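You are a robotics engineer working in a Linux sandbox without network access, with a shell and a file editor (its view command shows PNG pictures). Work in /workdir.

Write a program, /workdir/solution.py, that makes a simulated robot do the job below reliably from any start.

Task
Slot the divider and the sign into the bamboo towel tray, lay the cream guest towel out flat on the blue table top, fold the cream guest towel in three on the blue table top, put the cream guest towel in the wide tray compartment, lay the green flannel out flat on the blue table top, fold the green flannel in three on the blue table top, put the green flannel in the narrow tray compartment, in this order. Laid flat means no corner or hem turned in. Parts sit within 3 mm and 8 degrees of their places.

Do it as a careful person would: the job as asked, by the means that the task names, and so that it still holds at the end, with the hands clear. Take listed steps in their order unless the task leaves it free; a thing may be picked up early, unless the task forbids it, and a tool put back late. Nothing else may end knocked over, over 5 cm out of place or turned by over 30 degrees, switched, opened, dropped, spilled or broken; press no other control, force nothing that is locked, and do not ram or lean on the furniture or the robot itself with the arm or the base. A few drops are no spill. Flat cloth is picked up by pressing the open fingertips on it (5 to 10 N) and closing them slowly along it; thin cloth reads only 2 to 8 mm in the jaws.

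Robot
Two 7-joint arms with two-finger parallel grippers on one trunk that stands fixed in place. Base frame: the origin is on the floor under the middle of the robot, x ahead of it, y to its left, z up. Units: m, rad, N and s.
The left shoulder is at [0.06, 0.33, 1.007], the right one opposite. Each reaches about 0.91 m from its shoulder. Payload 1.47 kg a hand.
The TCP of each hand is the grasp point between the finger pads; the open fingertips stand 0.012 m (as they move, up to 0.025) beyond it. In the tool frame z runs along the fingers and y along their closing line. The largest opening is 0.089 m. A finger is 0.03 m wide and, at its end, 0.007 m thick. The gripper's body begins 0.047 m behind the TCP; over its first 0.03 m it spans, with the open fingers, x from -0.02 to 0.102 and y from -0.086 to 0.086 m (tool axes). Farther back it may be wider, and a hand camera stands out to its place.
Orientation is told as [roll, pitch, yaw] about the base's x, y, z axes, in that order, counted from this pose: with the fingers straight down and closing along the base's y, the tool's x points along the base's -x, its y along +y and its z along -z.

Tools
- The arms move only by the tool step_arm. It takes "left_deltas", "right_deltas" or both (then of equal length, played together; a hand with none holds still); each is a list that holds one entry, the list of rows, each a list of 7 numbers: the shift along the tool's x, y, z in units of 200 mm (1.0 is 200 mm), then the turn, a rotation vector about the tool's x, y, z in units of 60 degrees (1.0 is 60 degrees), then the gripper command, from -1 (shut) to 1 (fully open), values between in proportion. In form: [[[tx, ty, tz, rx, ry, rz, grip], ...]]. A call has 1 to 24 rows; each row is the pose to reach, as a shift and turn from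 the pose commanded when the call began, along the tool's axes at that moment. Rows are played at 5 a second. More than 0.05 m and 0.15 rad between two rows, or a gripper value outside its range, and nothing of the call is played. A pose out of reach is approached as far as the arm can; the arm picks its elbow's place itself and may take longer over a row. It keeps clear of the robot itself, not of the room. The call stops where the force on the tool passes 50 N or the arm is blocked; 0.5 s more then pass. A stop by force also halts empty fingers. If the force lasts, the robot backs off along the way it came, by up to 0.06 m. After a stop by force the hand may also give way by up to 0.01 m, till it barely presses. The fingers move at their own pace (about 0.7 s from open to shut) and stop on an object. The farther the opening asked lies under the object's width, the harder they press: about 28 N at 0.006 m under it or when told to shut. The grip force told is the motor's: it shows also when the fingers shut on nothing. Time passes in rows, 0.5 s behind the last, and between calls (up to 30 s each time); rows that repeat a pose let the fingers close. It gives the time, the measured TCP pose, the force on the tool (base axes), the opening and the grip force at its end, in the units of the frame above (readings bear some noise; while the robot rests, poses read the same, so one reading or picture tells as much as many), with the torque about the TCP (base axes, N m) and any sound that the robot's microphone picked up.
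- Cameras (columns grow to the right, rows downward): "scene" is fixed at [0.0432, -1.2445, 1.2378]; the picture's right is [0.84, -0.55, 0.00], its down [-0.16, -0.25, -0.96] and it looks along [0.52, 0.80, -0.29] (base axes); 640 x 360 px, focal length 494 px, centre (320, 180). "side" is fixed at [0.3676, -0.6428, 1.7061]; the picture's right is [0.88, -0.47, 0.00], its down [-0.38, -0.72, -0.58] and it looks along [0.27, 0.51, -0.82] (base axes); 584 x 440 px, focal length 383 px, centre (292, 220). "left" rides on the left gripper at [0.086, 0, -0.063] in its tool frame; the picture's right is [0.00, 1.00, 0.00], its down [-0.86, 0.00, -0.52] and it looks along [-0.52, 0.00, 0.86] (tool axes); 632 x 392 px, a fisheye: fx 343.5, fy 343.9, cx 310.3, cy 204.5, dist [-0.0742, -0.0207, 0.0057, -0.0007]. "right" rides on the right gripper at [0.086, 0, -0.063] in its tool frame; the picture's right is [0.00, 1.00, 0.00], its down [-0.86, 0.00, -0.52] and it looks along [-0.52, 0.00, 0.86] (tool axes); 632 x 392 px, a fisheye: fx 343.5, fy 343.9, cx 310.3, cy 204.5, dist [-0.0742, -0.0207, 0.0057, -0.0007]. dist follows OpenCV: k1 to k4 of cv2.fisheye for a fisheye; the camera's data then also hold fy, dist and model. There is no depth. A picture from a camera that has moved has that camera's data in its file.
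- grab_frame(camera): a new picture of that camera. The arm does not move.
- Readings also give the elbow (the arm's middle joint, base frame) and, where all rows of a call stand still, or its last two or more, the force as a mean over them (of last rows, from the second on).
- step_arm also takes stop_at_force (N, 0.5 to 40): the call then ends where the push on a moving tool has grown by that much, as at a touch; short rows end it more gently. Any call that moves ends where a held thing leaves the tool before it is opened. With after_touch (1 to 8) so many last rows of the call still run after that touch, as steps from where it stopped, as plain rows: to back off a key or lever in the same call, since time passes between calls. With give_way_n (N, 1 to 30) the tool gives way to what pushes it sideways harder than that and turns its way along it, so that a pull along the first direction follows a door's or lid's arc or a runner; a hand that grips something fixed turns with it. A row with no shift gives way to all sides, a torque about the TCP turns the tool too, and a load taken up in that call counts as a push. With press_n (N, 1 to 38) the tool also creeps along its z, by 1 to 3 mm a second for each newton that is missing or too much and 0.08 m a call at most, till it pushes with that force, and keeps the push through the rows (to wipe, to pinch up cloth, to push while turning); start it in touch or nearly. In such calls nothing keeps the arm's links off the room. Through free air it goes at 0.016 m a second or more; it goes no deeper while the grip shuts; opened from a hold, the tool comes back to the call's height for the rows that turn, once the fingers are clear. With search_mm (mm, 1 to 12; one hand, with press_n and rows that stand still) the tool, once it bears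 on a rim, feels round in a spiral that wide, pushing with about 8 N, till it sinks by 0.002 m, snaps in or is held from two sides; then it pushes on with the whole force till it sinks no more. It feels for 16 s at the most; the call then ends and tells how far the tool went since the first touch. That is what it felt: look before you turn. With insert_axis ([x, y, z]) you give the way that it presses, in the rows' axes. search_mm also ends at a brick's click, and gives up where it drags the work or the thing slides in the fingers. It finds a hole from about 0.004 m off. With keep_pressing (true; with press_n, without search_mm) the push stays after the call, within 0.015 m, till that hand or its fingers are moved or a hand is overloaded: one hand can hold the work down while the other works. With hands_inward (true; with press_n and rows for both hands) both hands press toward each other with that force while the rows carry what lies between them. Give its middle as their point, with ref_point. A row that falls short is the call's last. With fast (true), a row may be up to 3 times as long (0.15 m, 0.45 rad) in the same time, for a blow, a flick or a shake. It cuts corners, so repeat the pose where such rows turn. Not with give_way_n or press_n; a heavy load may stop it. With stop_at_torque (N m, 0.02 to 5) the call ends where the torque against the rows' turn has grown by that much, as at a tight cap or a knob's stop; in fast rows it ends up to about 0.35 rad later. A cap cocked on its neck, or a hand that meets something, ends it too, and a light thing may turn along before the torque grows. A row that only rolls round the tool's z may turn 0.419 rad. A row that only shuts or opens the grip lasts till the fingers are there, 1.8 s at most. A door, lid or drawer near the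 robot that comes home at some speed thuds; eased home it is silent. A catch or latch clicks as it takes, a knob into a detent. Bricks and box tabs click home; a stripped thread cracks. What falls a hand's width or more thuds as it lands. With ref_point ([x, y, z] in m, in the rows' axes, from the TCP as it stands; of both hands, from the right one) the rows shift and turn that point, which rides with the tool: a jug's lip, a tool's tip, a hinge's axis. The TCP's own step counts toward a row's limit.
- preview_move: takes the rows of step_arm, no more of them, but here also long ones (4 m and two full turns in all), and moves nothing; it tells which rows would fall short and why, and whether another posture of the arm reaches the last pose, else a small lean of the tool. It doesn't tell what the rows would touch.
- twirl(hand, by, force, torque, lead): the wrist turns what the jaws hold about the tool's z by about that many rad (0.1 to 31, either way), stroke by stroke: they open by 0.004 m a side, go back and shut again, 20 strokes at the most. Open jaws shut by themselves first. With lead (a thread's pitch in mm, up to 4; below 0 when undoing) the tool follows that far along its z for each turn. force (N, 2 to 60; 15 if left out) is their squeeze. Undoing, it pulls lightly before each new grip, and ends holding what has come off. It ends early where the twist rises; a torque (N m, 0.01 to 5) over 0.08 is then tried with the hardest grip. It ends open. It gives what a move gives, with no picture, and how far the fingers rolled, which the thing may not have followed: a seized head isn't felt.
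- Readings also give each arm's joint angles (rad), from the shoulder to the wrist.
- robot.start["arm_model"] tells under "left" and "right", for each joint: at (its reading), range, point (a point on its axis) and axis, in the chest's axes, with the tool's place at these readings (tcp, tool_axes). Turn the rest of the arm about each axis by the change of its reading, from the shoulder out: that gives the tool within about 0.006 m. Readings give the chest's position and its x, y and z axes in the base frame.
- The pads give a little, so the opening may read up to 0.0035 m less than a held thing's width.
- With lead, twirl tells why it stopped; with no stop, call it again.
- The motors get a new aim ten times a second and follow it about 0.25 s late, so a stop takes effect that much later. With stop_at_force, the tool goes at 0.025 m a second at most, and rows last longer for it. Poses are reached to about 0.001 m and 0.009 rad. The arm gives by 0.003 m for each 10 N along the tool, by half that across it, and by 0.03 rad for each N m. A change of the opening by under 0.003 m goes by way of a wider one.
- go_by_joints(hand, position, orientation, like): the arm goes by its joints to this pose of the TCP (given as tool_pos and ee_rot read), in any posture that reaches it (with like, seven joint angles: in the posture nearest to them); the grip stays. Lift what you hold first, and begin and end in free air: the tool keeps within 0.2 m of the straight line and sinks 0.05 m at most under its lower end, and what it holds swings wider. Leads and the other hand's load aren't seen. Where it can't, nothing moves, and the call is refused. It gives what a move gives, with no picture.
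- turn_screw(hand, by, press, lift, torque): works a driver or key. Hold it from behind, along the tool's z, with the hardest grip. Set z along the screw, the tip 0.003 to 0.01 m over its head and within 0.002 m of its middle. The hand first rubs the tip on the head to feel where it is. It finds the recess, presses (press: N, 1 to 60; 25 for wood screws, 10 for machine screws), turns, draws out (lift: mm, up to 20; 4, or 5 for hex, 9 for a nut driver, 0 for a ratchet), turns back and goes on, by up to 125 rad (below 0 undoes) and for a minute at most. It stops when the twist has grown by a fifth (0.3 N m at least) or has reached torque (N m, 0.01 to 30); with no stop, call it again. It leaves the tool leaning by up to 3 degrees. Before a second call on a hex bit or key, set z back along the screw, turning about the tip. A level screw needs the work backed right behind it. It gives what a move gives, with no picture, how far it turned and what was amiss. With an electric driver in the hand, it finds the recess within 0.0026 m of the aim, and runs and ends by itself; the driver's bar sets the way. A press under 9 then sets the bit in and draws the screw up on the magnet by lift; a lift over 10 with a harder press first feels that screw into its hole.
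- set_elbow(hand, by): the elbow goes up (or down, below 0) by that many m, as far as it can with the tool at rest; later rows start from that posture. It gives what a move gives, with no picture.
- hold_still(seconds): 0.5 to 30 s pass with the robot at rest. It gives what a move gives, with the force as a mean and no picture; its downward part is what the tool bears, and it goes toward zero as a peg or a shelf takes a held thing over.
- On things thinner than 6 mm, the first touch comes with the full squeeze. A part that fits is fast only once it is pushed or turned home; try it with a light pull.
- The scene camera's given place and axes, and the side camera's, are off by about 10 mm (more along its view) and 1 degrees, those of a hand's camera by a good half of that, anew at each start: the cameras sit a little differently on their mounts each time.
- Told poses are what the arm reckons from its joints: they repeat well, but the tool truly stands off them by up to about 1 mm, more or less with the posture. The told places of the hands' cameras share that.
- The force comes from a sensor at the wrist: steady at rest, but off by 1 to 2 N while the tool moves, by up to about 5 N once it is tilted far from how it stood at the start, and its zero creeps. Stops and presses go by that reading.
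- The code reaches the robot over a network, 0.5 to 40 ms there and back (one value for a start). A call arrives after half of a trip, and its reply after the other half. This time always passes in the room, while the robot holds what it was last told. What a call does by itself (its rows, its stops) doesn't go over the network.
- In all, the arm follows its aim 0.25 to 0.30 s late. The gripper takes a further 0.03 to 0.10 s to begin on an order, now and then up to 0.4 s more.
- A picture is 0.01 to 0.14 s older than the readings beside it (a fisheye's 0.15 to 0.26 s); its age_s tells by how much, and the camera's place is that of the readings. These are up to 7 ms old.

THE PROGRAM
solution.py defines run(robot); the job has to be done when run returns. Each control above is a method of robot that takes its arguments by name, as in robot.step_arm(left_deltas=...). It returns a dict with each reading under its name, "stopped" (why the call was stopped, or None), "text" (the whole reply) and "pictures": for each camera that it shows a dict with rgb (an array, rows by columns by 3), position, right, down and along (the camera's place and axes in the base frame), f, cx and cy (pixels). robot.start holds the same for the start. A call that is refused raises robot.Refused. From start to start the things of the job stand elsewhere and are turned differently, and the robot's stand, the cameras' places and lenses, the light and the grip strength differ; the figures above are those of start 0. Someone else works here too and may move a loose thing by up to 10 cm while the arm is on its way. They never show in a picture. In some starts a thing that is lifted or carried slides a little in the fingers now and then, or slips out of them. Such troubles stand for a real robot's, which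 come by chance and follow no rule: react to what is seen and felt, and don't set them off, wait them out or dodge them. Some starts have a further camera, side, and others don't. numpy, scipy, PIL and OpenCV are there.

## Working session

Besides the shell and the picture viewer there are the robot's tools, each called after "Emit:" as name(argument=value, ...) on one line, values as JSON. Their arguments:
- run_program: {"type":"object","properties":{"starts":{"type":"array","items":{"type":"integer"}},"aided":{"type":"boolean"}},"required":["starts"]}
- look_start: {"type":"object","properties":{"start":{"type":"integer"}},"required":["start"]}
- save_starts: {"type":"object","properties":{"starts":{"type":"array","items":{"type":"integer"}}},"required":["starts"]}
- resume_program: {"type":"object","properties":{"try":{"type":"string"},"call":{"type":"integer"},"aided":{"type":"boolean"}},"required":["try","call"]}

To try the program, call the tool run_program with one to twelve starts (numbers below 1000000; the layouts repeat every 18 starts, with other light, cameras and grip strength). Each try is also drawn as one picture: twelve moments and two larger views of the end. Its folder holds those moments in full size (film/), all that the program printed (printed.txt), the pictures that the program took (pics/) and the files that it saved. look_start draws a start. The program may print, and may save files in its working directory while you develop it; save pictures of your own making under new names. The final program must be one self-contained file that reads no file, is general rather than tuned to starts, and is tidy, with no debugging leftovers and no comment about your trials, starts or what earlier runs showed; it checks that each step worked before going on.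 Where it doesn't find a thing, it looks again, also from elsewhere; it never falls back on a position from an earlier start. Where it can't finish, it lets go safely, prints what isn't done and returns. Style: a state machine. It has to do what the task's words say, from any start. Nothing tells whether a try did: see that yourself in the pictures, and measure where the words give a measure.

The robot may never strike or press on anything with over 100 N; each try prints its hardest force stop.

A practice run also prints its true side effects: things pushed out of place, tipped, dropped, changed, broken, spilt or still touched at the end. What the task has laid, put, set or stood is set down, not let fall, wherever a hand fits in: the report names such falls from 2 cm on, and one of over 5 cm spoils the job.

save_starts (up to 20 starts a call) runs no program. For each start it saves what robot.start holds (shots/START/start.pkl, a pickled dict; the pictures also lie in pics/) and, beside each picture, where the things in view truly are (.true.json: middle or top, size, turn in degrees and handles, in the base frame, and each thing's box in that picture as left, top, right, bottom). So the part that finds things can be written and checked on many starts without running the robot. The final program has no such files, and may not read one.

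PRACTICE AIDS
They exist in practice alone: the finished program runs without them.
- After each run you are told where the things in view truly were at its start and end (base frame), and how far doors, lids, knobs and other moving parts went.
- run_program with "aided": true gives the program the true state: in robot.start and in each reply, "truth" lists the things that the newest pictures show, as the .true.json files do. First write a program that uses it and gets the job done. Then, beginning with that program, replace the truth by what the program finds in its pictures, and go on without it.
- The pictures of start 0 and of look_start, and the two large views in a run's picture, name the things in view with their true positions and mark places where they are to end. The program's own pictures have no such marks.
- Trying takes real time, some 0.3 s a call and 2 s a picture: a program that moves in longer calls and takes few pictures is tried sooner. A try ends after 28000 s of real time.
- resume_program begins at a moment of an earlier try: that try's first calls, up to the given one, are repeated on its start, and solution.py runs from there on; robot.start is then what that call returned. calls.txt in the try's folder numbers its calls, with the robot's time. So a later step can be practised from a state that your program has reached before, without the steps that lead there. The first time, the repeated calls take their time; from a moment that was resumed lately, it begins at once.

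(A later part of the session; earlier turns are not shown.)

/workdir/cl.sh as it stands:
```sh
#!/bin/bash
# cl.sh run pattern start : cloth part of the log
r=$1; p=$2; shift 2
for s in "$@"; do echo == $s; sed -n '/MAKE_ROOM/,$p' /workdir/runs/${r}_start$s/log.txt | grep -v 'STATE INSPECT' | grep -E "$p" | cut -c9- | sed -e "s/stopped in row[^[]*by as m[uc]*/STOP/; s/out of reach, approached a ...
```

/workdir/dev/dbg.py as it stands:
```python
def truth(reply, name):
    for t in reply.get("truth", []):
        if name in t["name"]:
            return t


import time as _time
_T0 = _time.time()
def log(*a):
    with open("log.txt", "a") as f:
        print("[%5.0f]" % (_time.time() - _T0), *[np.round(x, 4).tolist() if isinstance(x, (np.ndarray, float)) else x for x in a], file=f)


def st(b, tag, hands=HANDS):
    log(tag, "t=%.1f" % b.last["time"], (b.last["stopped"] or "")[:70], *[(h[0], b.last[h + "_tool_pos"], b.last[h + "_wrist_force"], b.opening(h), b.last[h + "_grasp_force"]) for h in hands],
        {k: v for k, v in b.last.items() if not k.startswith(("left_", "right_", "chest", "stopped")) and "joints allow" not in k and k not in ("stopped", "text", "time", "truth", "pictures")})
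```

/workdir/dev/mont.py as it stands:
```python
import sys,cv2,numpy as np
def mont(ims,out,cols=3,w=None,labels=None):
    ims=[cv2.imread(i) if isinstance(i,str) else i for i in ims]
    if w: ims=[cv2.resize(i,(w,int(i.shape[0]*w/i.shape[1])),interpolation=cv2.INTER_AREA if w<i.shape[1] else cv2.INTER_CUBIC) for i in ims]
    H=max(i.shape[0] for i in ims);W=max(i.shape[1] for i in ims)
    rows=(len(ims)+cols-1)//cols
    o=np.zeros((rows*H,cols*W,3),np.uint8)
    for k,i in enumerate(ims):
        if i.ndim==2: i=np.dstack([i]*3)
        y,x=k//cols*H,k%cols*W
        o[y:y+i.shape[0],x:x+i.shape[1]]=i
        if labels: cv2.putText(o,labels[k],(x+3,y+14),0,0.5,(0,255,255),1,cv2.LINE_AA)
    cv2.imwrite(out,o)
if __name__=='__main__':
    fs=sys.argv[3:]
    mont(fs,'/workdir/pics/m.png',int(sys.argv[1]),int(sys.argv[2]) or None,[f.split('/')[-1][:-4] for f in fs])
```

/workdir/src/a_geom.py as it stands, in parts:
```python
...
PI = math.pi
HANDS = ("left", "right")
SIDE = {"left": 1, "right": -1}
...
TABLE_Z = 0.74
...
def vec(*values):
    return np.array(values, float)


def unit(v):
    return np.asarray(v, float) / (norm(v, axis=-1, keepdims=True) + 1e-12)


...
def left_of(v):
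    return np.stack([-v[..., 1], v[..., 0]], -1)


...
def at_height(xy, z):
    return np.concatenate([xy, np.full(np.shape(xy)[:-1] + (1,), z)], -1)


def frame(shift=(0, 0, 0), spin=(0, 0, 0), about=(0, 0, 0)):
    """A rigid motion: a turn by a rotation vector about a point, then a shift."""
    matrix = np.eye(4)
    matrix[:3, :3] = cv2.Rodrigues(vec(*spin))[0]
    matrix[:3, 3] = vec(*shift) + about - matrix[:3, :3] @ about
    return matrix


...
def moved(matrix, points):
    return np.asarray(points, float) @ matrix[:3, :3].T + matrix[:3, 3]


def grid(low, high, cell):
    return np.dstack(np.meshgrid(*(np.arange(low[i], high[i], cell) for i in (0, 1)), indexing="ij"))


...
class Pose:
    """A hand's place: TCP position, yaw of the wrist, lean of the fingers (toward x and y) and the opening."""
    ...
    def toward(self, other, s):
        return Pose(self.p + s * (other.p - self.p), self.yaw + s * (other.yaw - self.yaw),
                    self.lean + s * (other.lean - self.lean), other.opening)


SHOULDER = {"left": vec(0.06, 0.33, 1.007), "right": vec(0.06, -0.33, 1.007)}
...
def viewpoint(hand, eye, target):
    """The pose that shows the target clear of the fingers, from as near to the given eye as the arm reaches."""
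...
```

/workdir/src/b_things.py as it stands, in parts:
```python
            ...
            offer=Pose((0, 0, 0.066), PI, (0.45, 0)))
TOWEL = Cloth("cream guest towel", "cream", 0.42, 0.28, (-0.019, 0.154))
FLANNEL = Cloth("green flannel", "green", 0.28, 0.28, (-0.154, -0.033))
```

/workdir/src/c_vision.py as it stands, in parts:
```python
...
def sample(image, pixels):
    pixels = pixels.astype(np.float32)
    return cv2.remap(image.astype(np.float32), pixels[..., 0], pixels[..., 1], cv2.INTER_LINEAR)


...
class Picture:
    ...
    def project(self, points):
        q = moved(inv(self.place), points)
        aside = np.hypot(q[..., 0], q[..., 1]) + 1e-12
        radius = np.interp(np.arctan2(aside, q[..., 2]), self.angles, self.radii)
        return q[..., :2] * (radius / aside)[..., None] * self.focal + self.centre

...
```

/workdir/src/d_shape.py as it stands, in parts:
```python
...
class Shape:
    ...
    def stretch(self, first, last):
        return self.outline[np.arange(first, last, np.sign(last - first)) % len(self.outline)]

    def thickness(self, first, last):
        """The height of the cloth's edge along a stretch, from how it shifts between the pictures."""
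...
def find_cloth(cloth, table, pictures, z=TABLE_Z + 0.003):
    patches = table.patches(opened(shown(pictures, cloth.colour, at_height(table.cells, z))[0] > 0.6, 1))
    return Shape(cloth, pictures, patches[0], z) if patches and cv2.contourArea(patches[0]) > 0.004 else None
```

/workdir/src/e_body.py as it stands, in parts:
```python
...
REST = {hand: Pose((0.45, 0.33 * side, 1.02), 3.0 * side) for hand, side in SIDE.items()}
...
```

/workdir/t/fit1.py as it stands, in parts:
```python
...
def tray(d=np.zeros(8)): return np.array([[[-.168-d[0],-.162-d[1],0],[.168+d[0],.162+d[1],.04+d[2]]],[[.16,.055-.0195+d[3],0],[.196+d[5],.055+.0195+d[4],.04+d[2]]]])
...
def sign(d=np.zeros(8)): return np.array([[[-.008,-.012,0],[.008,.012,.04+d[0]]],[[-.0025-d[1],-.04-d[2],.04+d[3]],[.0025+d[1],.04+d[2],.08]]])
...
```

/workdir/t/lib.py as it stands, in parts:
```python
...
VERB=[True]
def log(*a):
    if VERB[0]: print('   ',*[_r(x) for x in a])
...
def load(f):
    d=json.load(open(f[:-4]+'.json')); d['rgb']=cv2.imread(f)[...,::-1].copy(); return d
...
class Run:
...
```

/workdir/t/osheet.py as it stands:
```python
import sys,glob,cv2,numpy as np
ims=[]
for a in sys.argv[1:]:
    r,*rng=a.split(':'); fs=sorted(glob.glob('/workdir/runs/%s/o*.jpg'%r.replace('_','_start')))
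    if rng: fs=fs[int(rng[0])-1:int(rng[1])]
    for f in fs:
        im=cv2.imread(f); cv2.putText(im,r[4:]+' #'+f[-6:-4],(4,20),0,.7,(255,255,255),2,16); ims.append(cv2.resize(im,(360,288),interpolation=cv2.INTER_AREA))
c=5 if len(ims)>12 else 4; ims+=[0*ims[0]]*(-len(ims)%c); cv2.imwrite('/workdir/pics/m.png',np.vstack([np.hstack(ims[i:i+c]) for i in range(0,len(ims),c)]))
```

View /workdir/pics/m.png

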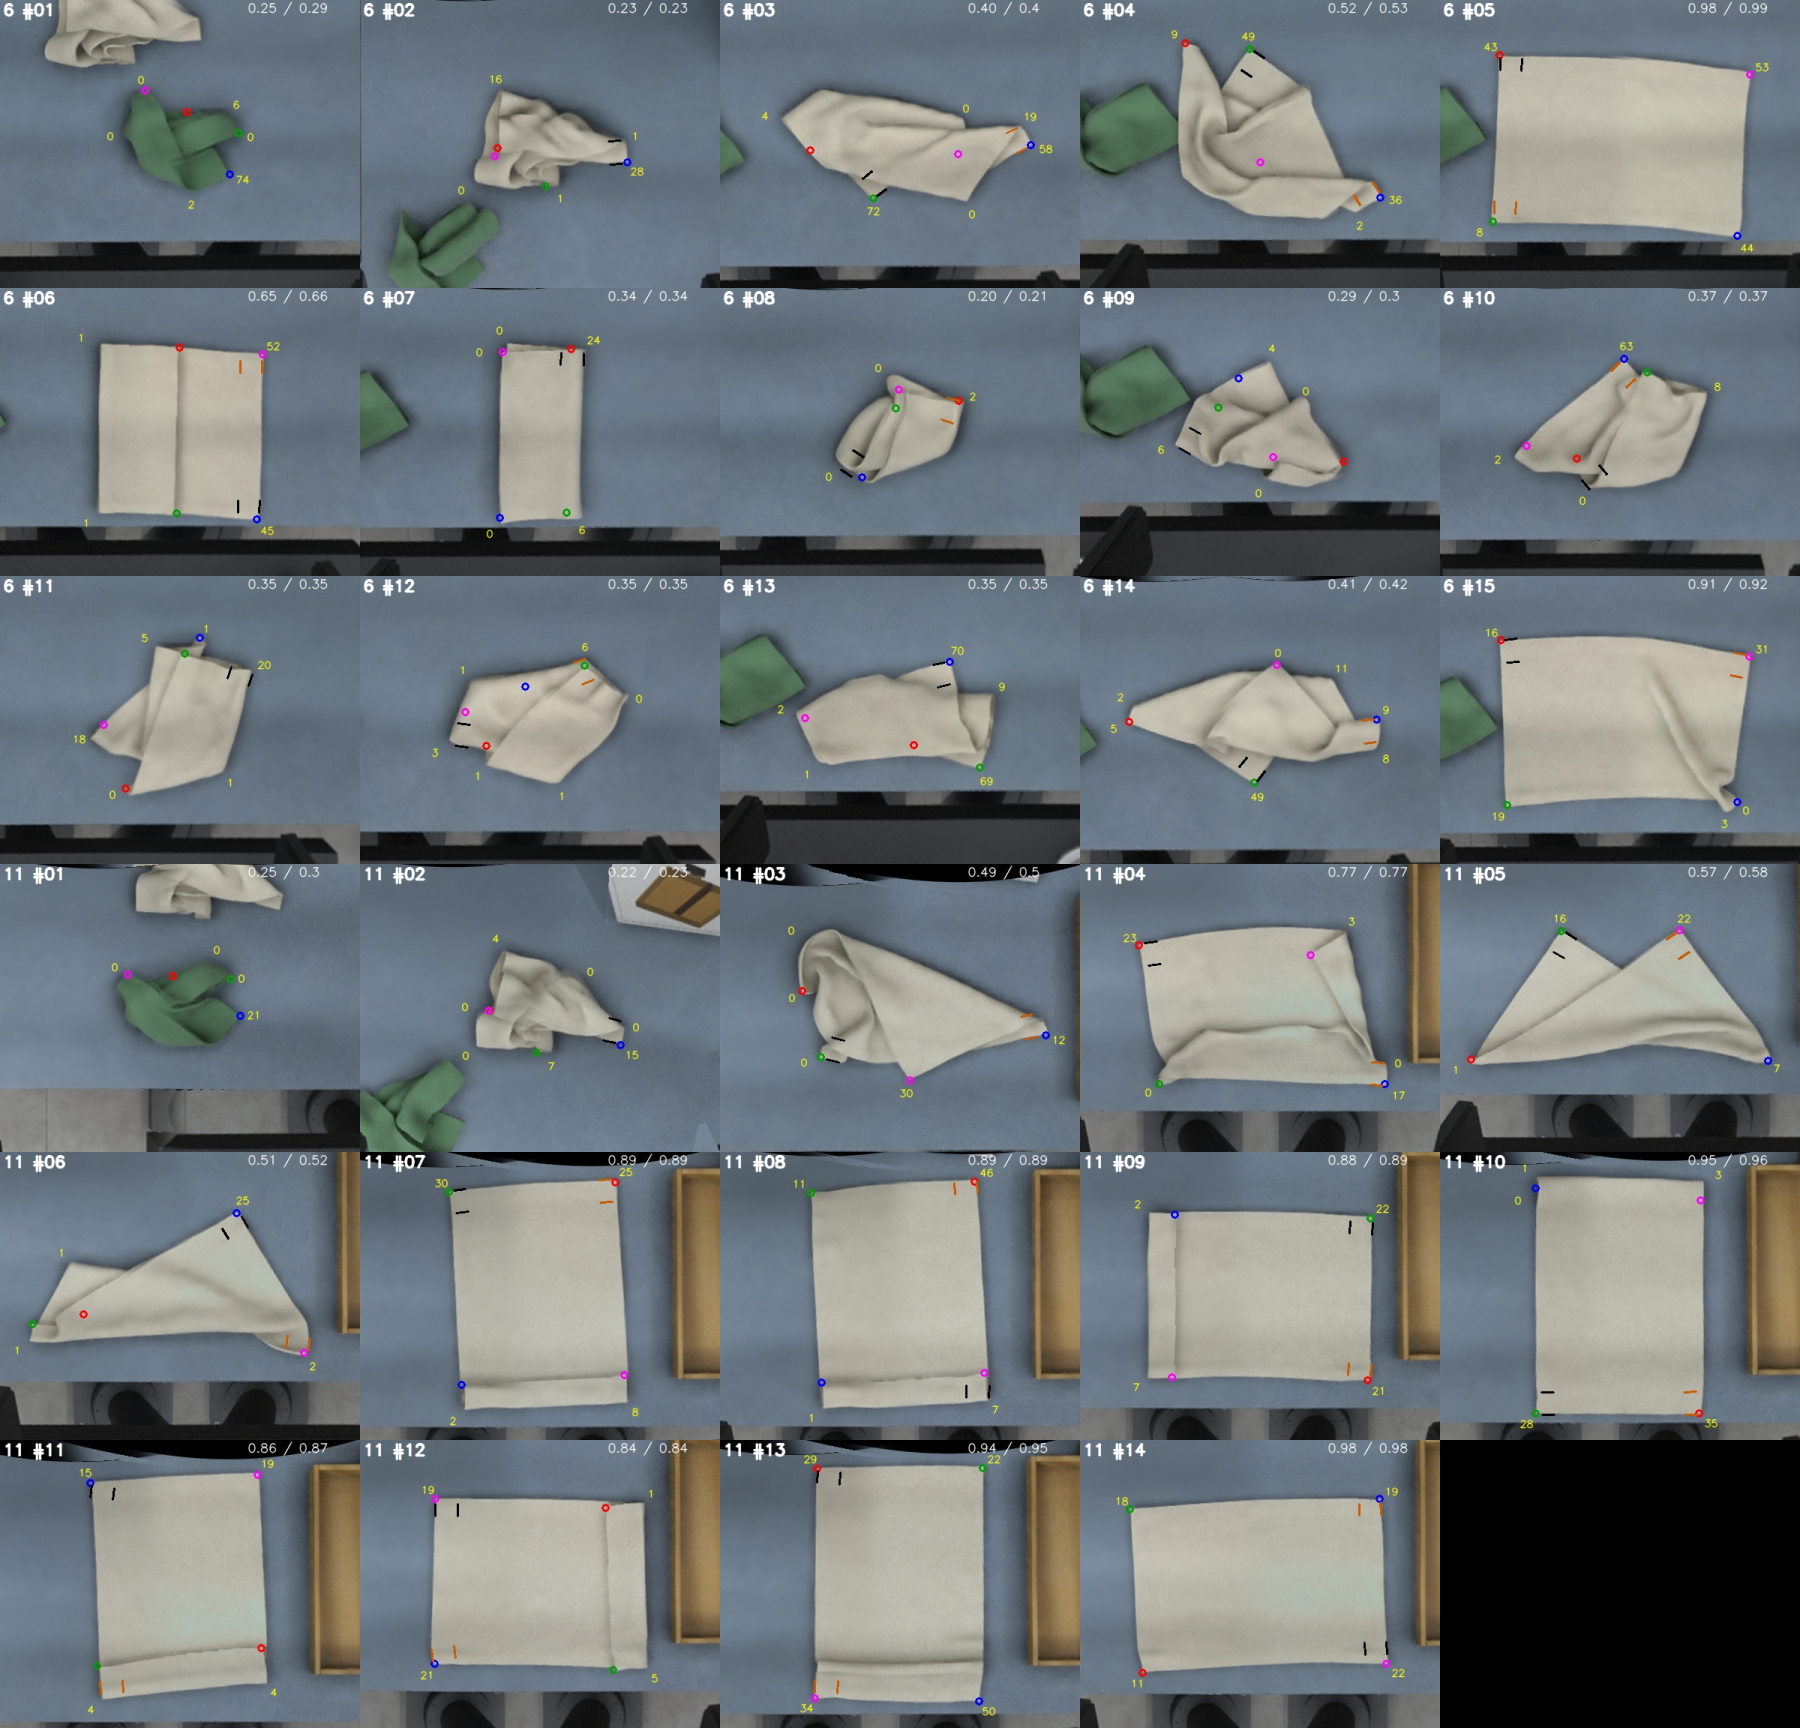

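```bash
cd /workdir; W=260 ./cl.sh 013 'STATE|^.{8}!|  q|SETB|taut|OBS|stowed' 3 8 | sed 's/\(OBS [0-9]* [.0-9]*\).*/\1/'; ./cl.sh 013 'rect' 6 | sed -n 5,7p;  python3 t/osheet.py 013_3:2:16 013_8:2:16
```

```text
== 3
STATE MAKE_ROOM towel t=130.0
OBS 1 .2414
OBS 2 .2172
STATE DRAG_OUT towel t=156.0
OBS 3 .3968
STATE SPREAD towel t=185.5
taut .3729 .4449 [.05,.18,.32,.85]
OBS 4 .5994
STATE SPREAD towel t=221.7
taut .2063 .4403 [.04,.07,.05,.07,.07,.28,.11,.13,.21,.35,.23,.37,.61]
OBS 5 .5787
STATE SPREAD towel t=263.0
taut .3379 .3739 [.35,1.08]
OBS 6 .4047
STATE SPREAD towel t=288.6
taut .1817 .2177 [-.03,1.61]
OBS 7 .921
STATE SPREAD towel t=326.0
taut .3648 .4008 [.23,4.12]
OBS 8 .9884
STATE FOLD towel t=355.8
OBS 9 .6442
STATE FOLD towel t=374.7
OBS 10 .6532
STATE FOLD towel t=391.4
OBS 11 .3065
STATE STOW towel t=410.2
OBS 12 .3174
stowed 1.1086 .0
OBS 13 .2418
STATE DRAG_OUT flannel t=443.0
OBS 14 .399
STATE SPREAD flannel t=471.4
taut .2393 .2933 [.08,.38,1.48]
== 8
STATE MAKE_ROOM towel t=104.2
OBS 1 .28
OBS 2 .2203
STATE DRAG_OUT towel t=127.3
OBS 3 .4658
STATE SPREAD towel t=150.9
taut .3469 .4189 [-.0,.17,.52,1.59]
OBS 4 .5454
STATE SPREAD towel t=186.0
taut .3217 .3757 [.06,.47,2.87]
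OBS 5 .8445
STATE SPREAD towel t=214.6
taut .3593 .3953 [.08,2.52]
OBS 6 .9796
STATE FOLD towel t=244.8
! t=247.6  ['l',[.4255,-.1431,.9107],[.3,.2,-.1],.0365] ['r',[.6509,-.1859,.8952],[.0,-.3,.1],.0355] {'left hand OOR': 'row 7 (row 7: the arm would meet the other arm; short by .045 m and .017 rad)'}
  q [[.543,.52,.466,1.559,-.246,1.121,1.052],[.499,.559,-.337,1.515,.197,1.108,.119]] [[[.4231,-.1867,.777],3.1399,[.0,.0]],[[.6534,-.187,.777],-3.1433,[.0,.0]]]
SETBACK a pose was out of reach
STATE RECOVER towel t=247.6
OBS 7 .9798
STATE FOLD towel t=253.0
! t=255.6  ['l',[.4348,-.1571,.9146],[.0,-.2,-.3],.0358] ['r',[.6545,-.188,.9009],[.2,-.8,.2],.0358] {'left hand OOR': 'row 6 (row 6: the arm would meet the other arm; short by .037 m and .035 rad)'}
  q [[.763,.525,.201,1.494,-.119,1.114,.983],[.391,.541,-.204,1.504,.122,1.107,.164]] [[[.4228,-.1863,.777],3.1381,[.0,.0]],[[.6538,-.1871,.777],-3.1451,[.0,.0]]]
SETBACK a pose was out of reach
STATE RECOVER towel t=255.6
OBS 8 .9792
STATE FOLD towel t=260.6
! t=263.9  ['l',[.4341,-.1629,.9118],[.0,.1,.0],.0355] ['r',[.653,-.1878,.8988],[.1,-.4,.2],.0355] {'left hand OOR': 'row 6 (row 6: the arm would meet the other arm; short by .025 m and .017 rad)'}
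  q [[1.023,.534,-.133,1.482,.072,1.105,.876],[.353,.538,-.15,1.51,.084,1.101,.19]] [[[.423,-.1865,.777],3.138,[.0,.0]],[[.6537,-.1873,.777],-3.1452,[.0,.0]]]
SETBACK a pose was out of reach
STATE RECOVER towel t=263.9
OBS 9 .9788
STATE FOLD towel t=269.8
OBS 10 .6653
STATE FOLD towel t=287.9
OBS 11 .325
STATE STOW towel t=307.1
OBS 12 .2709
stowed 1.0057 .0
OBS 13 .2788
STATE DRAG_OUT flannel t=341.9
OBS 14 .4483
STATE SPREAD flannel t=365.1
taut .2879 .3419 [.03,.42,1.35]
OBS 15 .4924
STATE SPREAD flannel t=394.4
taut .1985 .2345 [.21,3.86]
OBS 16 .8772
STATE SPREAD flannel t=420.9
! t=423.7  ['r',[.6359,-.106,.8945],[.6,-.8,-.3],.0378] ['l',[.433,-.0876,.9166],[.2,.5,.6],.0381] {'left hand OOR': 'row 5 (row 5: the arm would meet the other arm; short by .046 m and .035 rad)'}
  q [[.56,.579,-.246,1.468,.141,1.114,.195],[1.415,.393,-.658,1.777,.271,1.033,.635]] [[[.6388,-.1043,.794],-3.046,[.0,.0]],[[.4122,-.1212,.794],3.1112,[.0,.0]]]
SETBACK a pose was out of reach
STATE RECOVER flannel t=423.7
OBS 17 .8751
STATE SPREAD flannel t=429.1
! t=431.7  ['r',[.6388,-.1035,.9],[.5,-.4,-.5],.0378] ['l',[.4239,-.1012,.9129],[.6,.5,.1],.0384] {'left hand OOR': 'row 5 (row 5: the arm would meet the other arm; short by .026 m and .017 rad)'}
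  q [[.506,.583,-.18,1.438,.11,1.133,.23],[3.063,-.716,-1.918,1.717,-.724,1.213,1.347]] [[[.6384,-.1036,.794],-3.0664,[.0,.0]],[[.4127,-.1218,.794],3.1679,[.0,.0]]]
SETBACK a pose was out of reach
STATE RECOVER flannel t=431.7
OBS 18 .8786
STATE SPREAD flannel t=442.0
taut .2199 .2379 [1.98]
OBS 19 .905
STATE SPREAD flannel t=469.7
taut .2152 .2332 [1.98]
rect [.2739,.2826] [.4142,.4171] -.0463 [.0017,.0014,.0079,.0082] .9835
rect [.2762,.2856] [.2708,.2737] -.0132 [.0036,.0001,.0019,.0032] .6503
rect [.2559,.3189] [.1536,.1397] -.0217 [.0008,.0288,.0111,.0024] .3394
```

View /workdir/pics/m.png

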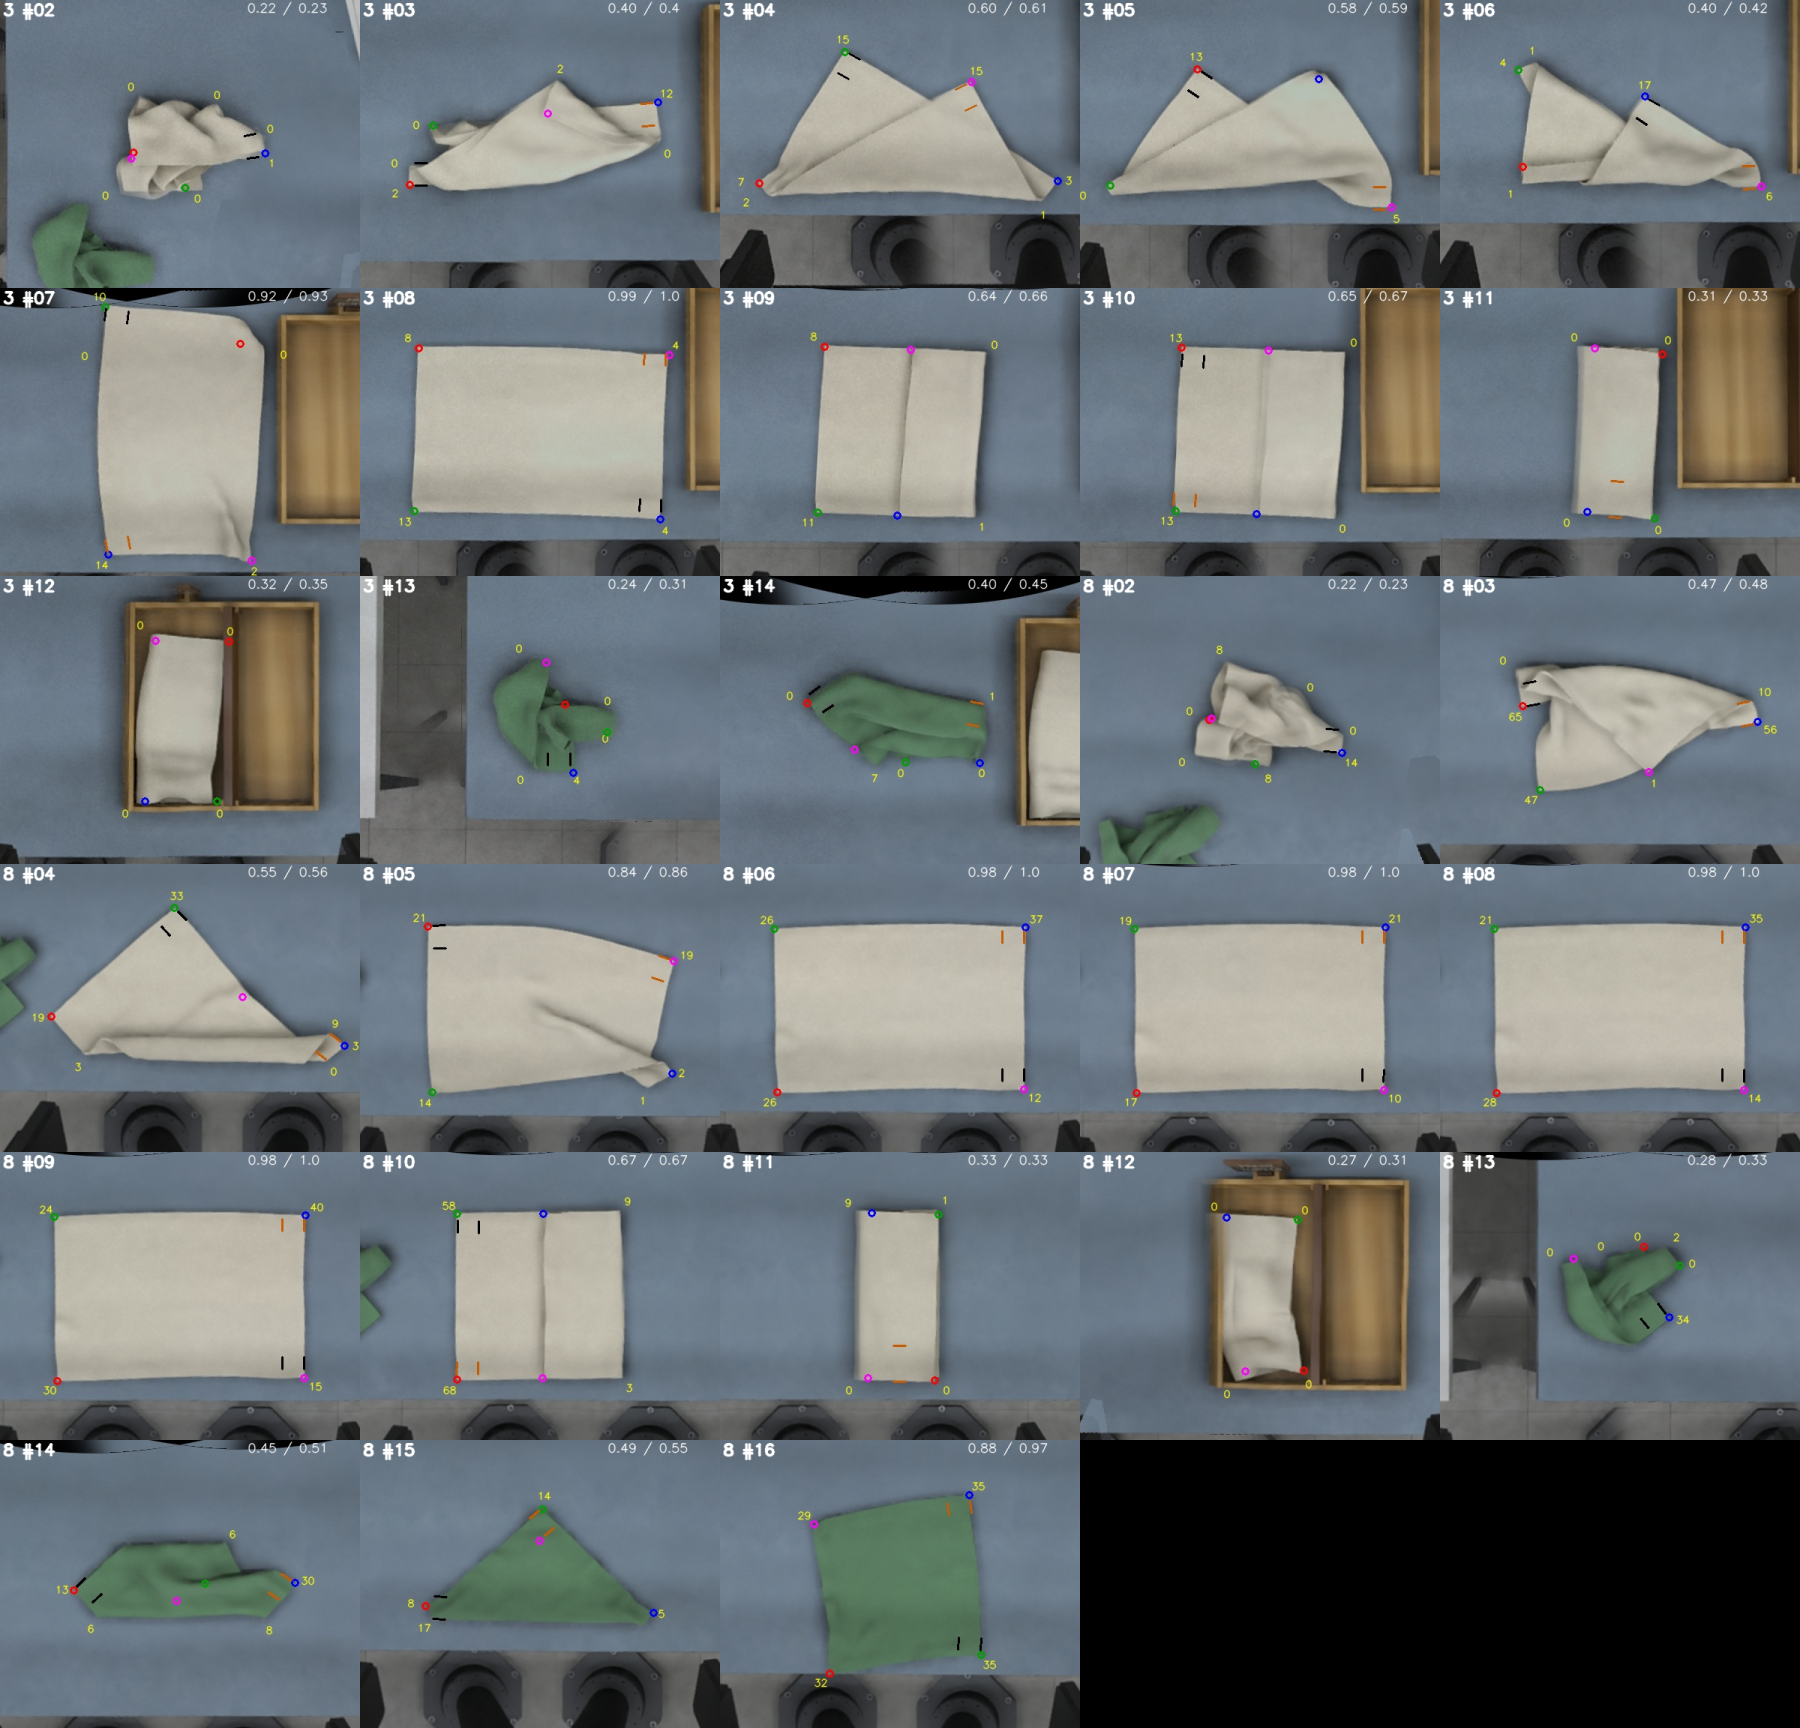

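```bash
cd /workdir; W=330 ./cl.sh 013 'peek|laid in' 8 3; ./cl.sh 013 'pinch|rect' 8 | sed -n 17,20p; cat > t/kin.py <<'E'
import sys; sys.path.insert(0,'/workdir/t')
from lib import *
S0=pickle.load(open('/workdir/shots/0/start.pkl','rb')); AM=S0['arm_model']; CH=vec(0,0,1.007)
def fk(h,q):
    m=AM[h]; J=m['joints']; T=np.eye(4); P=[];A=[]
    for j,qi in zip(J,q):
        P.append(moved(T,j['point'])+CH); A.append(T[:3,:3]@j['axis'])
        T=T@frame(spin=unit(j['axis'])*(qi-j['at']),about=np.array(j['point']))
    M=frame(m['tcp']); M[:3,:3]=Rotation.from_matrix(np.array(m['tool_axes']).T).as_matrix(); M=T@M; M[:3,3]+=CH
    return M,np.array(P),np.array(A)
def ik(h,q,G,like=None,n=8):
    q=np.array(q,float)
    for i in range(n):
        M,P,A=fk(h,q); e=np.r_[G[:3,3]-M[:3,3],Rotation.from_matrix(G[:3,:3]@M[:3,:3].T).as_rotvec()]
        J=np.vstack([np.cross(A,M[:3,3]-P).T,A.T]); Ji=J.T@inv(J@J.T+1e-5*np.eye(6)); d=Ji@e
        if like is not None: d+=0.3*(np.eye(7)-Ji@J)@(like-q)
        q+=d*min(1,0.3/abs(d).max())
    return q
def out(h,q):
    M,P,A=fk(h,q); return SIDE[h]*left_of(unit((M[:3,3]-.247*M[:3,2]-SHOULDER[h])[:2]))@(P[3]-SHOULDER[h])[:2]
def walk(h,q,a,b):
    for s in np.linspace(0,1,25)[1:]: q=ik(h,q,a.toward(b,s).matrix,n=3)
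    return q
def links(h,q):
    M,P,A=fk(h,q); W=M[:3,3]-.247*M[:3,2]; j6=P[5]+A[5]*((W-P[5])@A[5]); f=A[4]*np.sign(A[4]@(P[3]-j6))
    return np.concatenate([np.linspace(a,b,12) for a,b in ((M[:3,3]-.06*M[:3,2],W),(W,j6),(j6,j6+.28*f),(j6+.28*f,P[3]))])
def clear(ql,qr): return norm(links('left',ql)[:,None]-links('right',qr),axis=-1).min()
if __name__=='__main__':
    print({k:v for k,v in AM['right'].items() if k!='joints'}); print(fk('right',S0['right_joint angles'])[1].round(3),S0['right_elbow'])
    print('contact',clear([.592,.52,.606,1.681,-.33,1.044,1.829],[.161,-.054,.061,2.36,.009,.84,1.096]),'refused',clear([.543,.52,.466,1.559,-.246,1.121,1.052],[.499,.559,-.337,1.515,.197,1.108,.119]),clear([1.023,.534,-.133,1.482,.072,1.105,.876],[.353,.538,-.15,1.51,.084,1.101,.19]),clear([1.415,.393,-.658,1.777,.271,1.033,.635],[.56,.579,-.246,1.468,.141,1.114,.195]))
    for like in ([0,.1,0,2,0,1,0],[-1.5,.5,1.4,2,-.5,1.1,0],[-1.9,.6,1.7,2,-.6,1.2,0],[-1.7,.9,1.4,2,-.9,1.3,.5]):
        Q={}
        for h in HANDS:
            q=ik(h,like,REST[h].matrix,np.array(like),60); o=[out(h,q)]; q0=q; p=REST[h]; s=SIDE[h]; mx=0
            for loop in range(3):
                for n in [viewpoint(h,vec(.44,s*.18,1.16),vec(.5,s*.09,.74)),viewpoint(h,vec(.66,s*.18,1.16),vec(.6,s*.09,.74)),Pose((.65 if s<0 else .42,-.19,.78),s*PI)]:
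                    q=walk(h,q,p,n); p=n; o.append(out(h,q)); mx=np.maximum(mx,abs(q))
                Q.setdefault(h,q)
            print(h,q0.round(2),np.round(o,2),mx.round(1))
        print(clear(Q['left'],Q['right']))
E
python3 t/kin.py
```

```text
== 8
peek above [.6949,-.5097,1.0782] [[.672,-.555,1.066],[.736,-.549,.822],[.75,-.458,.829],[.657,-.474,1.056]] [[.757,-.451,.827],[.634,-.465,1.058],[.635,-.53,1.048],[.718,-.564,.973]] [.699,-.496,.948]
peek standing [.7249,-.5097,1.0082] [[.702,-.555,.996],[.751,-.547,.75],[.757,-.45,.752],[.687,-.47,.984]] [[.763,-.443,.754],[.665,-.463,.989],[.665,-.528,.98],[.742,-.566,.944]] [.722,-.494,.879]
laid in t=328.4  ['r',[.527,-.5129,.7834],[1.0,-1.5,5.3],.0109] 
peek laid [.5281,-.5089,.785] [[.503,-.555,.778],[.722,-.56,.75],[.723,-.441,.773],[.489,-.486,.777]] [[.722,-.56,.75],[.724,-.425,.764],[.457,-.466,.761],[.485,-.546,.766]] [.594,-.487,.761]
== 3
peek above [.6472,-.156,1.0782] [[.69,-.23,.828],[.624,-.214,1.063],[.63,-.126,1.075],[.688,-.13,.81]] [[.687,-.119,.808],[.614,-.104,1.073],[.624,-.214,1.063],[.69,-.23,.828]] [.648,-.159,.946]
peek standing [.6772,-.156,1.0082] [[.7,-.231,.754],[.652,-.215,.992],[.659,-.127,1.004],[.698,-.131,.749]] [[.7,-.231,.754],[.693,-.111,.863],[.633,-.116,.997],[.645,-.228,.75]] [.669,-.16,.878]
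laid in t=430.3  ['r',[.4801,-.1577,.7844],[-1.4,-.9,10.9],.0088] 
peek laid [.4804,-.1554,.785] [[.67,-.238,.76],[.461,-.21,.79],[.461,-.139,.786],[.671,-.115,.764]] [[.68,-.106,.764],[.457,-.093,.757],[.439,-.186,.772],[.67,-.238,.76]] [.543,-.154,.759]
pinch t=296.0  ['l',[.6479,.1709,.7682],[-.3,1.9,6.7],.007] ['r',[.4113,.1728,.7676],[.6,1.3,7.2],.007] 
rect [.2888,.2847] [.1347,.1325] -.0049 [.005,.0032,.0034,.0025] .325
pinch t=314.1  ['r',[.4509,-.0063,.7728],[-2.2,-1.0,13.0],.0112] 
rect [.0994,.1455] [.1438,.1531] -.1126 [.0081,.0316,.013,.0057] .2788
{'at': [0.8327, -0.33842, -0.19251, 2.05809, -0.0637, 1.41668, -2.48151], 'range': [[-3.05433, 3.05433], [-2.02458, 2.05949], [-3.05433, 3.05433], [-0.05236, 3.15905], [-3.05433, 3.05433], [-1.65806, 3.10669], [-3.05433, 3.05433]], 'point': [[0.06, -0.33, 0.0], [0.06, -0.33, 0.0], [-0.0055, -0.402, 0.2764], [0.0347, -0.3728, 0.2935], [0.3143, -0.1617, 0.3172], [0.3143, -0.1617, 0.3172], [0.3743, -0.115, 0.2202]], 'axis': [[0.0, 0.0, 1.0], [-0.7397, 0.6729, 0.0], [-0.2234, -0.2456, 0.9433], [-0.6046, 0.794, 0.0635], [0.7801, 0.6064, -0.1538], [-0.6136, 0.7896, 0.0006], [-0.0006, 0.0003, -1.0]], 'slides': [False, False, False, False, False, False, False], 'tcp': [0.3742, -0.115, 0.0704], 'tool_axes': [[-1.0, -0.0005, 0.0006], [-0.0005, 1.0, 0.0003], [-0.0006, 0.0003, -1.0]]}Traceback (most recent call last):
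  File "/workdir/t/kin.py", line 29, in <module>
    print({k:v for k,v in AM['right'].items() if k!='joints'}); print(fk('right',S0['right_joint angles'])[1].round(3),S0['right_elbow'])
                                                                      ~~^^^^^^^^^^^^^^^^^^^^^^^^^^^^^^^^^^
  File "/workdir/t/kin.py", line 5, in fk
    m=AM[h]; J=m['joints']; T=np.eye(4); P=[];A=[]
               ~^^^^^^^^^^
KeyError: 'joints'
```

```bash
cd /workdir; sed -i "s/J=m\['joints'\];/J=[dict(point=p,axis=a,at=t) for p,a,t in zip(m['point'],m['axis'],m['at'])];/; s/print({k:v for k,v in AM\['right'\].items() if k!='joints'}); //" t/kin.py; python3 t/kin.py
```

```text
[[ 0.06  -0.33   1.007]
 [ 0.06  -0.33   1.007]
 [-0.006 -0.402  1.283]
 [ 0.035 -0.373  1.3  ]
 [ 0.314 -0.162  1.324]
 [ 0.314 -0.162  1.324]
 [ 0.374 -0.115  1.227]] [0.0349, -0.3731, 1.3001]
contact 0.0892261540033305 refused 0.08757173087407076 0.08644261213831257 0.08677316285179373
left [ 0.02 -0.3  -0.01  2.19 -0.    1.25 -0.14] [ 0.   -0.07  0.    0.04 -0.01 -0.    0.    0.06 -0.01 -0.05] [1.2 0.8 0.7 2.6 0.3 1.1 1.1]
right [ 0.02 -0.3  -0.02  2.19 -0.    1.25 -0.14] [ 0.   -0.07  0.    0.01 -0.05  0.    0.   -0.04 -0.   -0.01] [0.3 0.8 0.3 2.6 0.3 1.1 0.4]
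0.1171154410351032
left [-1.85  0.68  2.14  2.16 -0.56  1.42  0.36] [ 0.17  0.14  0.06  0.11 -0.11  0.    0.07 -0.05 -0.    0.03] [2.  1.  2.6 2.6 0.7 1.1 1.4]
right [-1.85  0.68  2.14  2.16 -0.56  1.42  0.36] [0.17 0.14 0.06 0.11 0.13 0.04 0.11 0.14 0.05 0.11] [2.  0.9 2.7 2.6 0.7 1.1 1. ]
0.15044649314208214
left [-1.91  0.62  2.17  2.16 -0.51  1.39  0.31] [ 0.15  0.13 -0.06 -0.11 -0.15  0.01  0.08 -0.08  0.    0.05] [2.1 1.  2.7 2.6 0.8 1.2 1.3]
right [-1.91  0.62  2.17  2.16 -0.51  1.39  0.31] [ 0.15  0.13 -0.06 -0.13 -0.2   0.03  0.1  -0.19  0.02  0.09] [2.2 1.  2.7 2.6 0.8 1.2 1. ]
0.09143486185067763
left [-1.67  0.88  2.09  2.13 -0.73  1.56  0.51] [0.21 0.19 0.14 0.12 0.22 0.17 0.14 0.24 0.19 0.14] [1.8 1.2 2.5 2.6 1.1 1.4 1.5]
right [-1.67  0.88  2.09  2.13 -0.73  1.56  0.51] [0.21 0.19 0.14 0.14 0.18 0.13 0.14 0.18 0.12 0.13] [1.8 1.  2.6 2.6 0.9 1.2 1.1]
0.16099487309717253
```

```bash
cd /workdir; cat > t/tips.py <<'E'
import sys; sys.path.insert(0,'/workdir/t')
from lib import *
VERB[0]=False
rows=[]
for name in sys.argv[2:]:
    R=Run(name)
    for n,o in enumerate(R.k['obs']):
        cloth=TOWEL if o['name']=='cream' else FLANNEL
        pics=R.pics(o['shot']-4); s=find_cloth(cloth,R.table,pics)
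        if s is None or not o['truth'] or s.centre[1]<R.tray[1,3]+.17: continue
        C=np.array(o['truth']['own_corners'])
        for t in s.tips:
            i=t.index; d=np.sort(norm(C[:,:2]-t.point,axis=1))
            th=[s.thickness(i+6*k,i+32*k) for k in (1,-1)]
            shade=[];rim=[];bend=[];run=[]
            for k in (1,-1):
                pts=s.stretch(i+6*k,i+36*k); out=-left_of(unit(pts[-1]-pts[0]))*k
                across=at_height(pts[::3,None]+out*vec(-.016,-.012,-.005,-.003,.006,.009,.012,.035,.04)[:,None],TABLE_Z+.002)
                L=[sample(p.tone[2],p.project(across)).mean(0) for p in pics if sample(p.clear,p.project(across)).min()>.99]
                L=np.median(L,0) if L else np.zeros(9)
                shade.append(L[7:].mean()-L[4:7].mean()); rim.append(L[:2].mean()-L[2:4].mean())
                pts=s.stretch(i+6*k,i+70*k); bend.append(abs((pts-pts[0])@left_of(unit(pts[-1]-pts[0]))).max())
            uv=grid((.008,.008),(.05,.05),.003); P=t.point+uv@t.sides
            ins=np.array([cv2.pointPolygonTest(s.outline.astype(np.float32),tuple(p),True)>.004 for p in P.reshape(-1,2)]).reshape(P.shape[:2])
            G=[]
            for p in pics:
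                px=p.project(at_height(P,TABLE_Z+.005))
                if sample(p.clear,px).min()>.99 and ins.sum()>5: G.append(sample(p.tone[2],px)[ins].std())
            r=norm(s.outline-s.centre,axis=1)
            rows.append(dict(run=name,n=n+1,col=o['name'],d0=d[0],d1=d[1],angle=t.info[0],blunt=t.info[1],th=th,shade=shade,rim=rim,bend=bend,tex=np.median(G) if G else .1,prot=norm(t.point-s.centre)/r.max(),cover=s.cover,merit=t.merit,open=o['truth']['lies_open']))
pickle.dump(rows,open('/workdir/t/tips_%s.pkl'%sys.argv[1],'wb')); print(len(rows))
E
sed -i 's/"cream", 0.42, 0.28/"cream", 0.418, 0.279/; s/"green", 0.28, 0.28/"green", 0.267, 0.267/' src/b_things.py
time (python3 t/tips.py a 013_start0 013_start3 013_start6 & python3 t/tips.py b 013_start8 013_start11 013_start12; wait)
cat > t/fit.py <<'E'
import pickle,glob,numpy as np
from scipy import optimize
np.set_printoptions(suppress=True,precision=3,linewidth=200)
R=[r for f in glob.glob('/workdir/t/tips_*.pkl') for r in pickle.load(open(f,'rb'))]
y=np.array([r['d0']<.016 and r['d1']>.035 for r in R]); w=np.array([.3 if r['open']>.9 else 1 for r in R]); print(len(y),y.sum())
F=dict(obt=lambda r:max(0,r['angle']-1.65),acute=lambda r:max(0,1.45-r['angle']),blunt=lambda r:min(r['blunt'],.012)*100,th=lambda r:np.clip(max(r['th']),0,.03)*100,thmin=lambda r:np.clip(min(r['th']),0,.03)*100,shade=lambda r:max(r['shade'])*10,shmin=lambda r:min(r['shade'])*10,rim=lambda r:max(r['rim'])*10,bend=lambda r:min(max(r['bend']),.01)*100,tex=lambda r:np.log(r['tex']+.005),prot=lambda r:r['prot'],merit=lambda r:np.log(r['merit']+1e-3))
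X={k:np.array([f(r) for r in R]) for k,f in F.items()}
for k in X: print(k,np.percentile(X[k][y],(10,50,90)),np.percentile(X[k][~y],(10,50,90)))
def fit(ks):
    A=np.c_[np.ones(len(y)),np.array([X[k] for k in ks]).T]
    r=optimize.minimize(lambda b:(w*np.logaddexp(0,-(2*y-1)*(A@b))).sum()+.02*b[1:]@b[1:],np.zeros(A.shape[1])); return r.fun,r.x
print('merit',fit(['merit']))
ks=[]
for _ in range(7):
    k=min((k for k in X if k not in ks and k!='merit'),key=lambda k:fit(ks+[k])[0]); ks.append(k); print(ks,*fit(ks))
E
python3 t/fit.py
```

```text
192
210
402 230
obt [0.    0.    0.064] [0.    0.136 0.683]
acute [0.    0.    0.278] [0. 0. 0.]
blunt [0.164 0.272 0.687] [0.177 0.316 0.594]
th [0.597 0.934 2.314] [1.014 1.698 2.637]
thmin [0.377 0.668 1.546] [0.526 1.138 2.042]
shade [0.147 0.707 2.049] [0.425 1.416 2.647]
shmin [-0.331  0.218  1.211] [-0.758  0.524  1.709]
rim [0.    0.259 1.25 ] [0.001 0.88  2.037]
bend [0.089 0.214 1.   ] [0.126 0.633 1.   ]
tex [-4.182 -3.305 -2.203] [-3.57  -2.481 -1.781]
prot [0.726 0.992 1.013] [0.594 0.921 1.012]
merit [-5.63  -1.775 -0.764] [-6.375 -4.223 -2.339]
merit (np.float64(213.99109203070944), array([1.54 , 0.427]))
['obt'] 205.91018851716944 [ 0.581 -4.279]
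['obt', 'th'] 191.29212256609753 [ 1.966 -3.774 -0.951]
['obt', 'th', 'blunt'] 184.02073178840766 [ 1.358 -4.092 -1.078  2.332]
['obt', 'th', 'blunt', 'tex'] 177.01310890181188 [-1.272 -3.701 -0.869  2.906 -0.717]
['obt', 'th', 'blunt', 'tex', 'bend'] 173.02555625610196 [-2.958 -4.041 -0.839  2.729 -1.086  1.243]
['obt', 'th', 'blunt', 'tex', 'bend', 'rim'] 169.91191640660728 [-2.931 -3.965 -0.708  3.014 -1.097  1.184 -0.467]
['obt', 'th', 'blunt', 'tex', 'bend', 'rim', 'acute'] 167.19364553134218 [-3.164 -3.52  -0.712  2.179 -1.202  1.372 -0.497  3.031]
real	0m14.573s
user	0m25.985s
sys	0m1.133s
```

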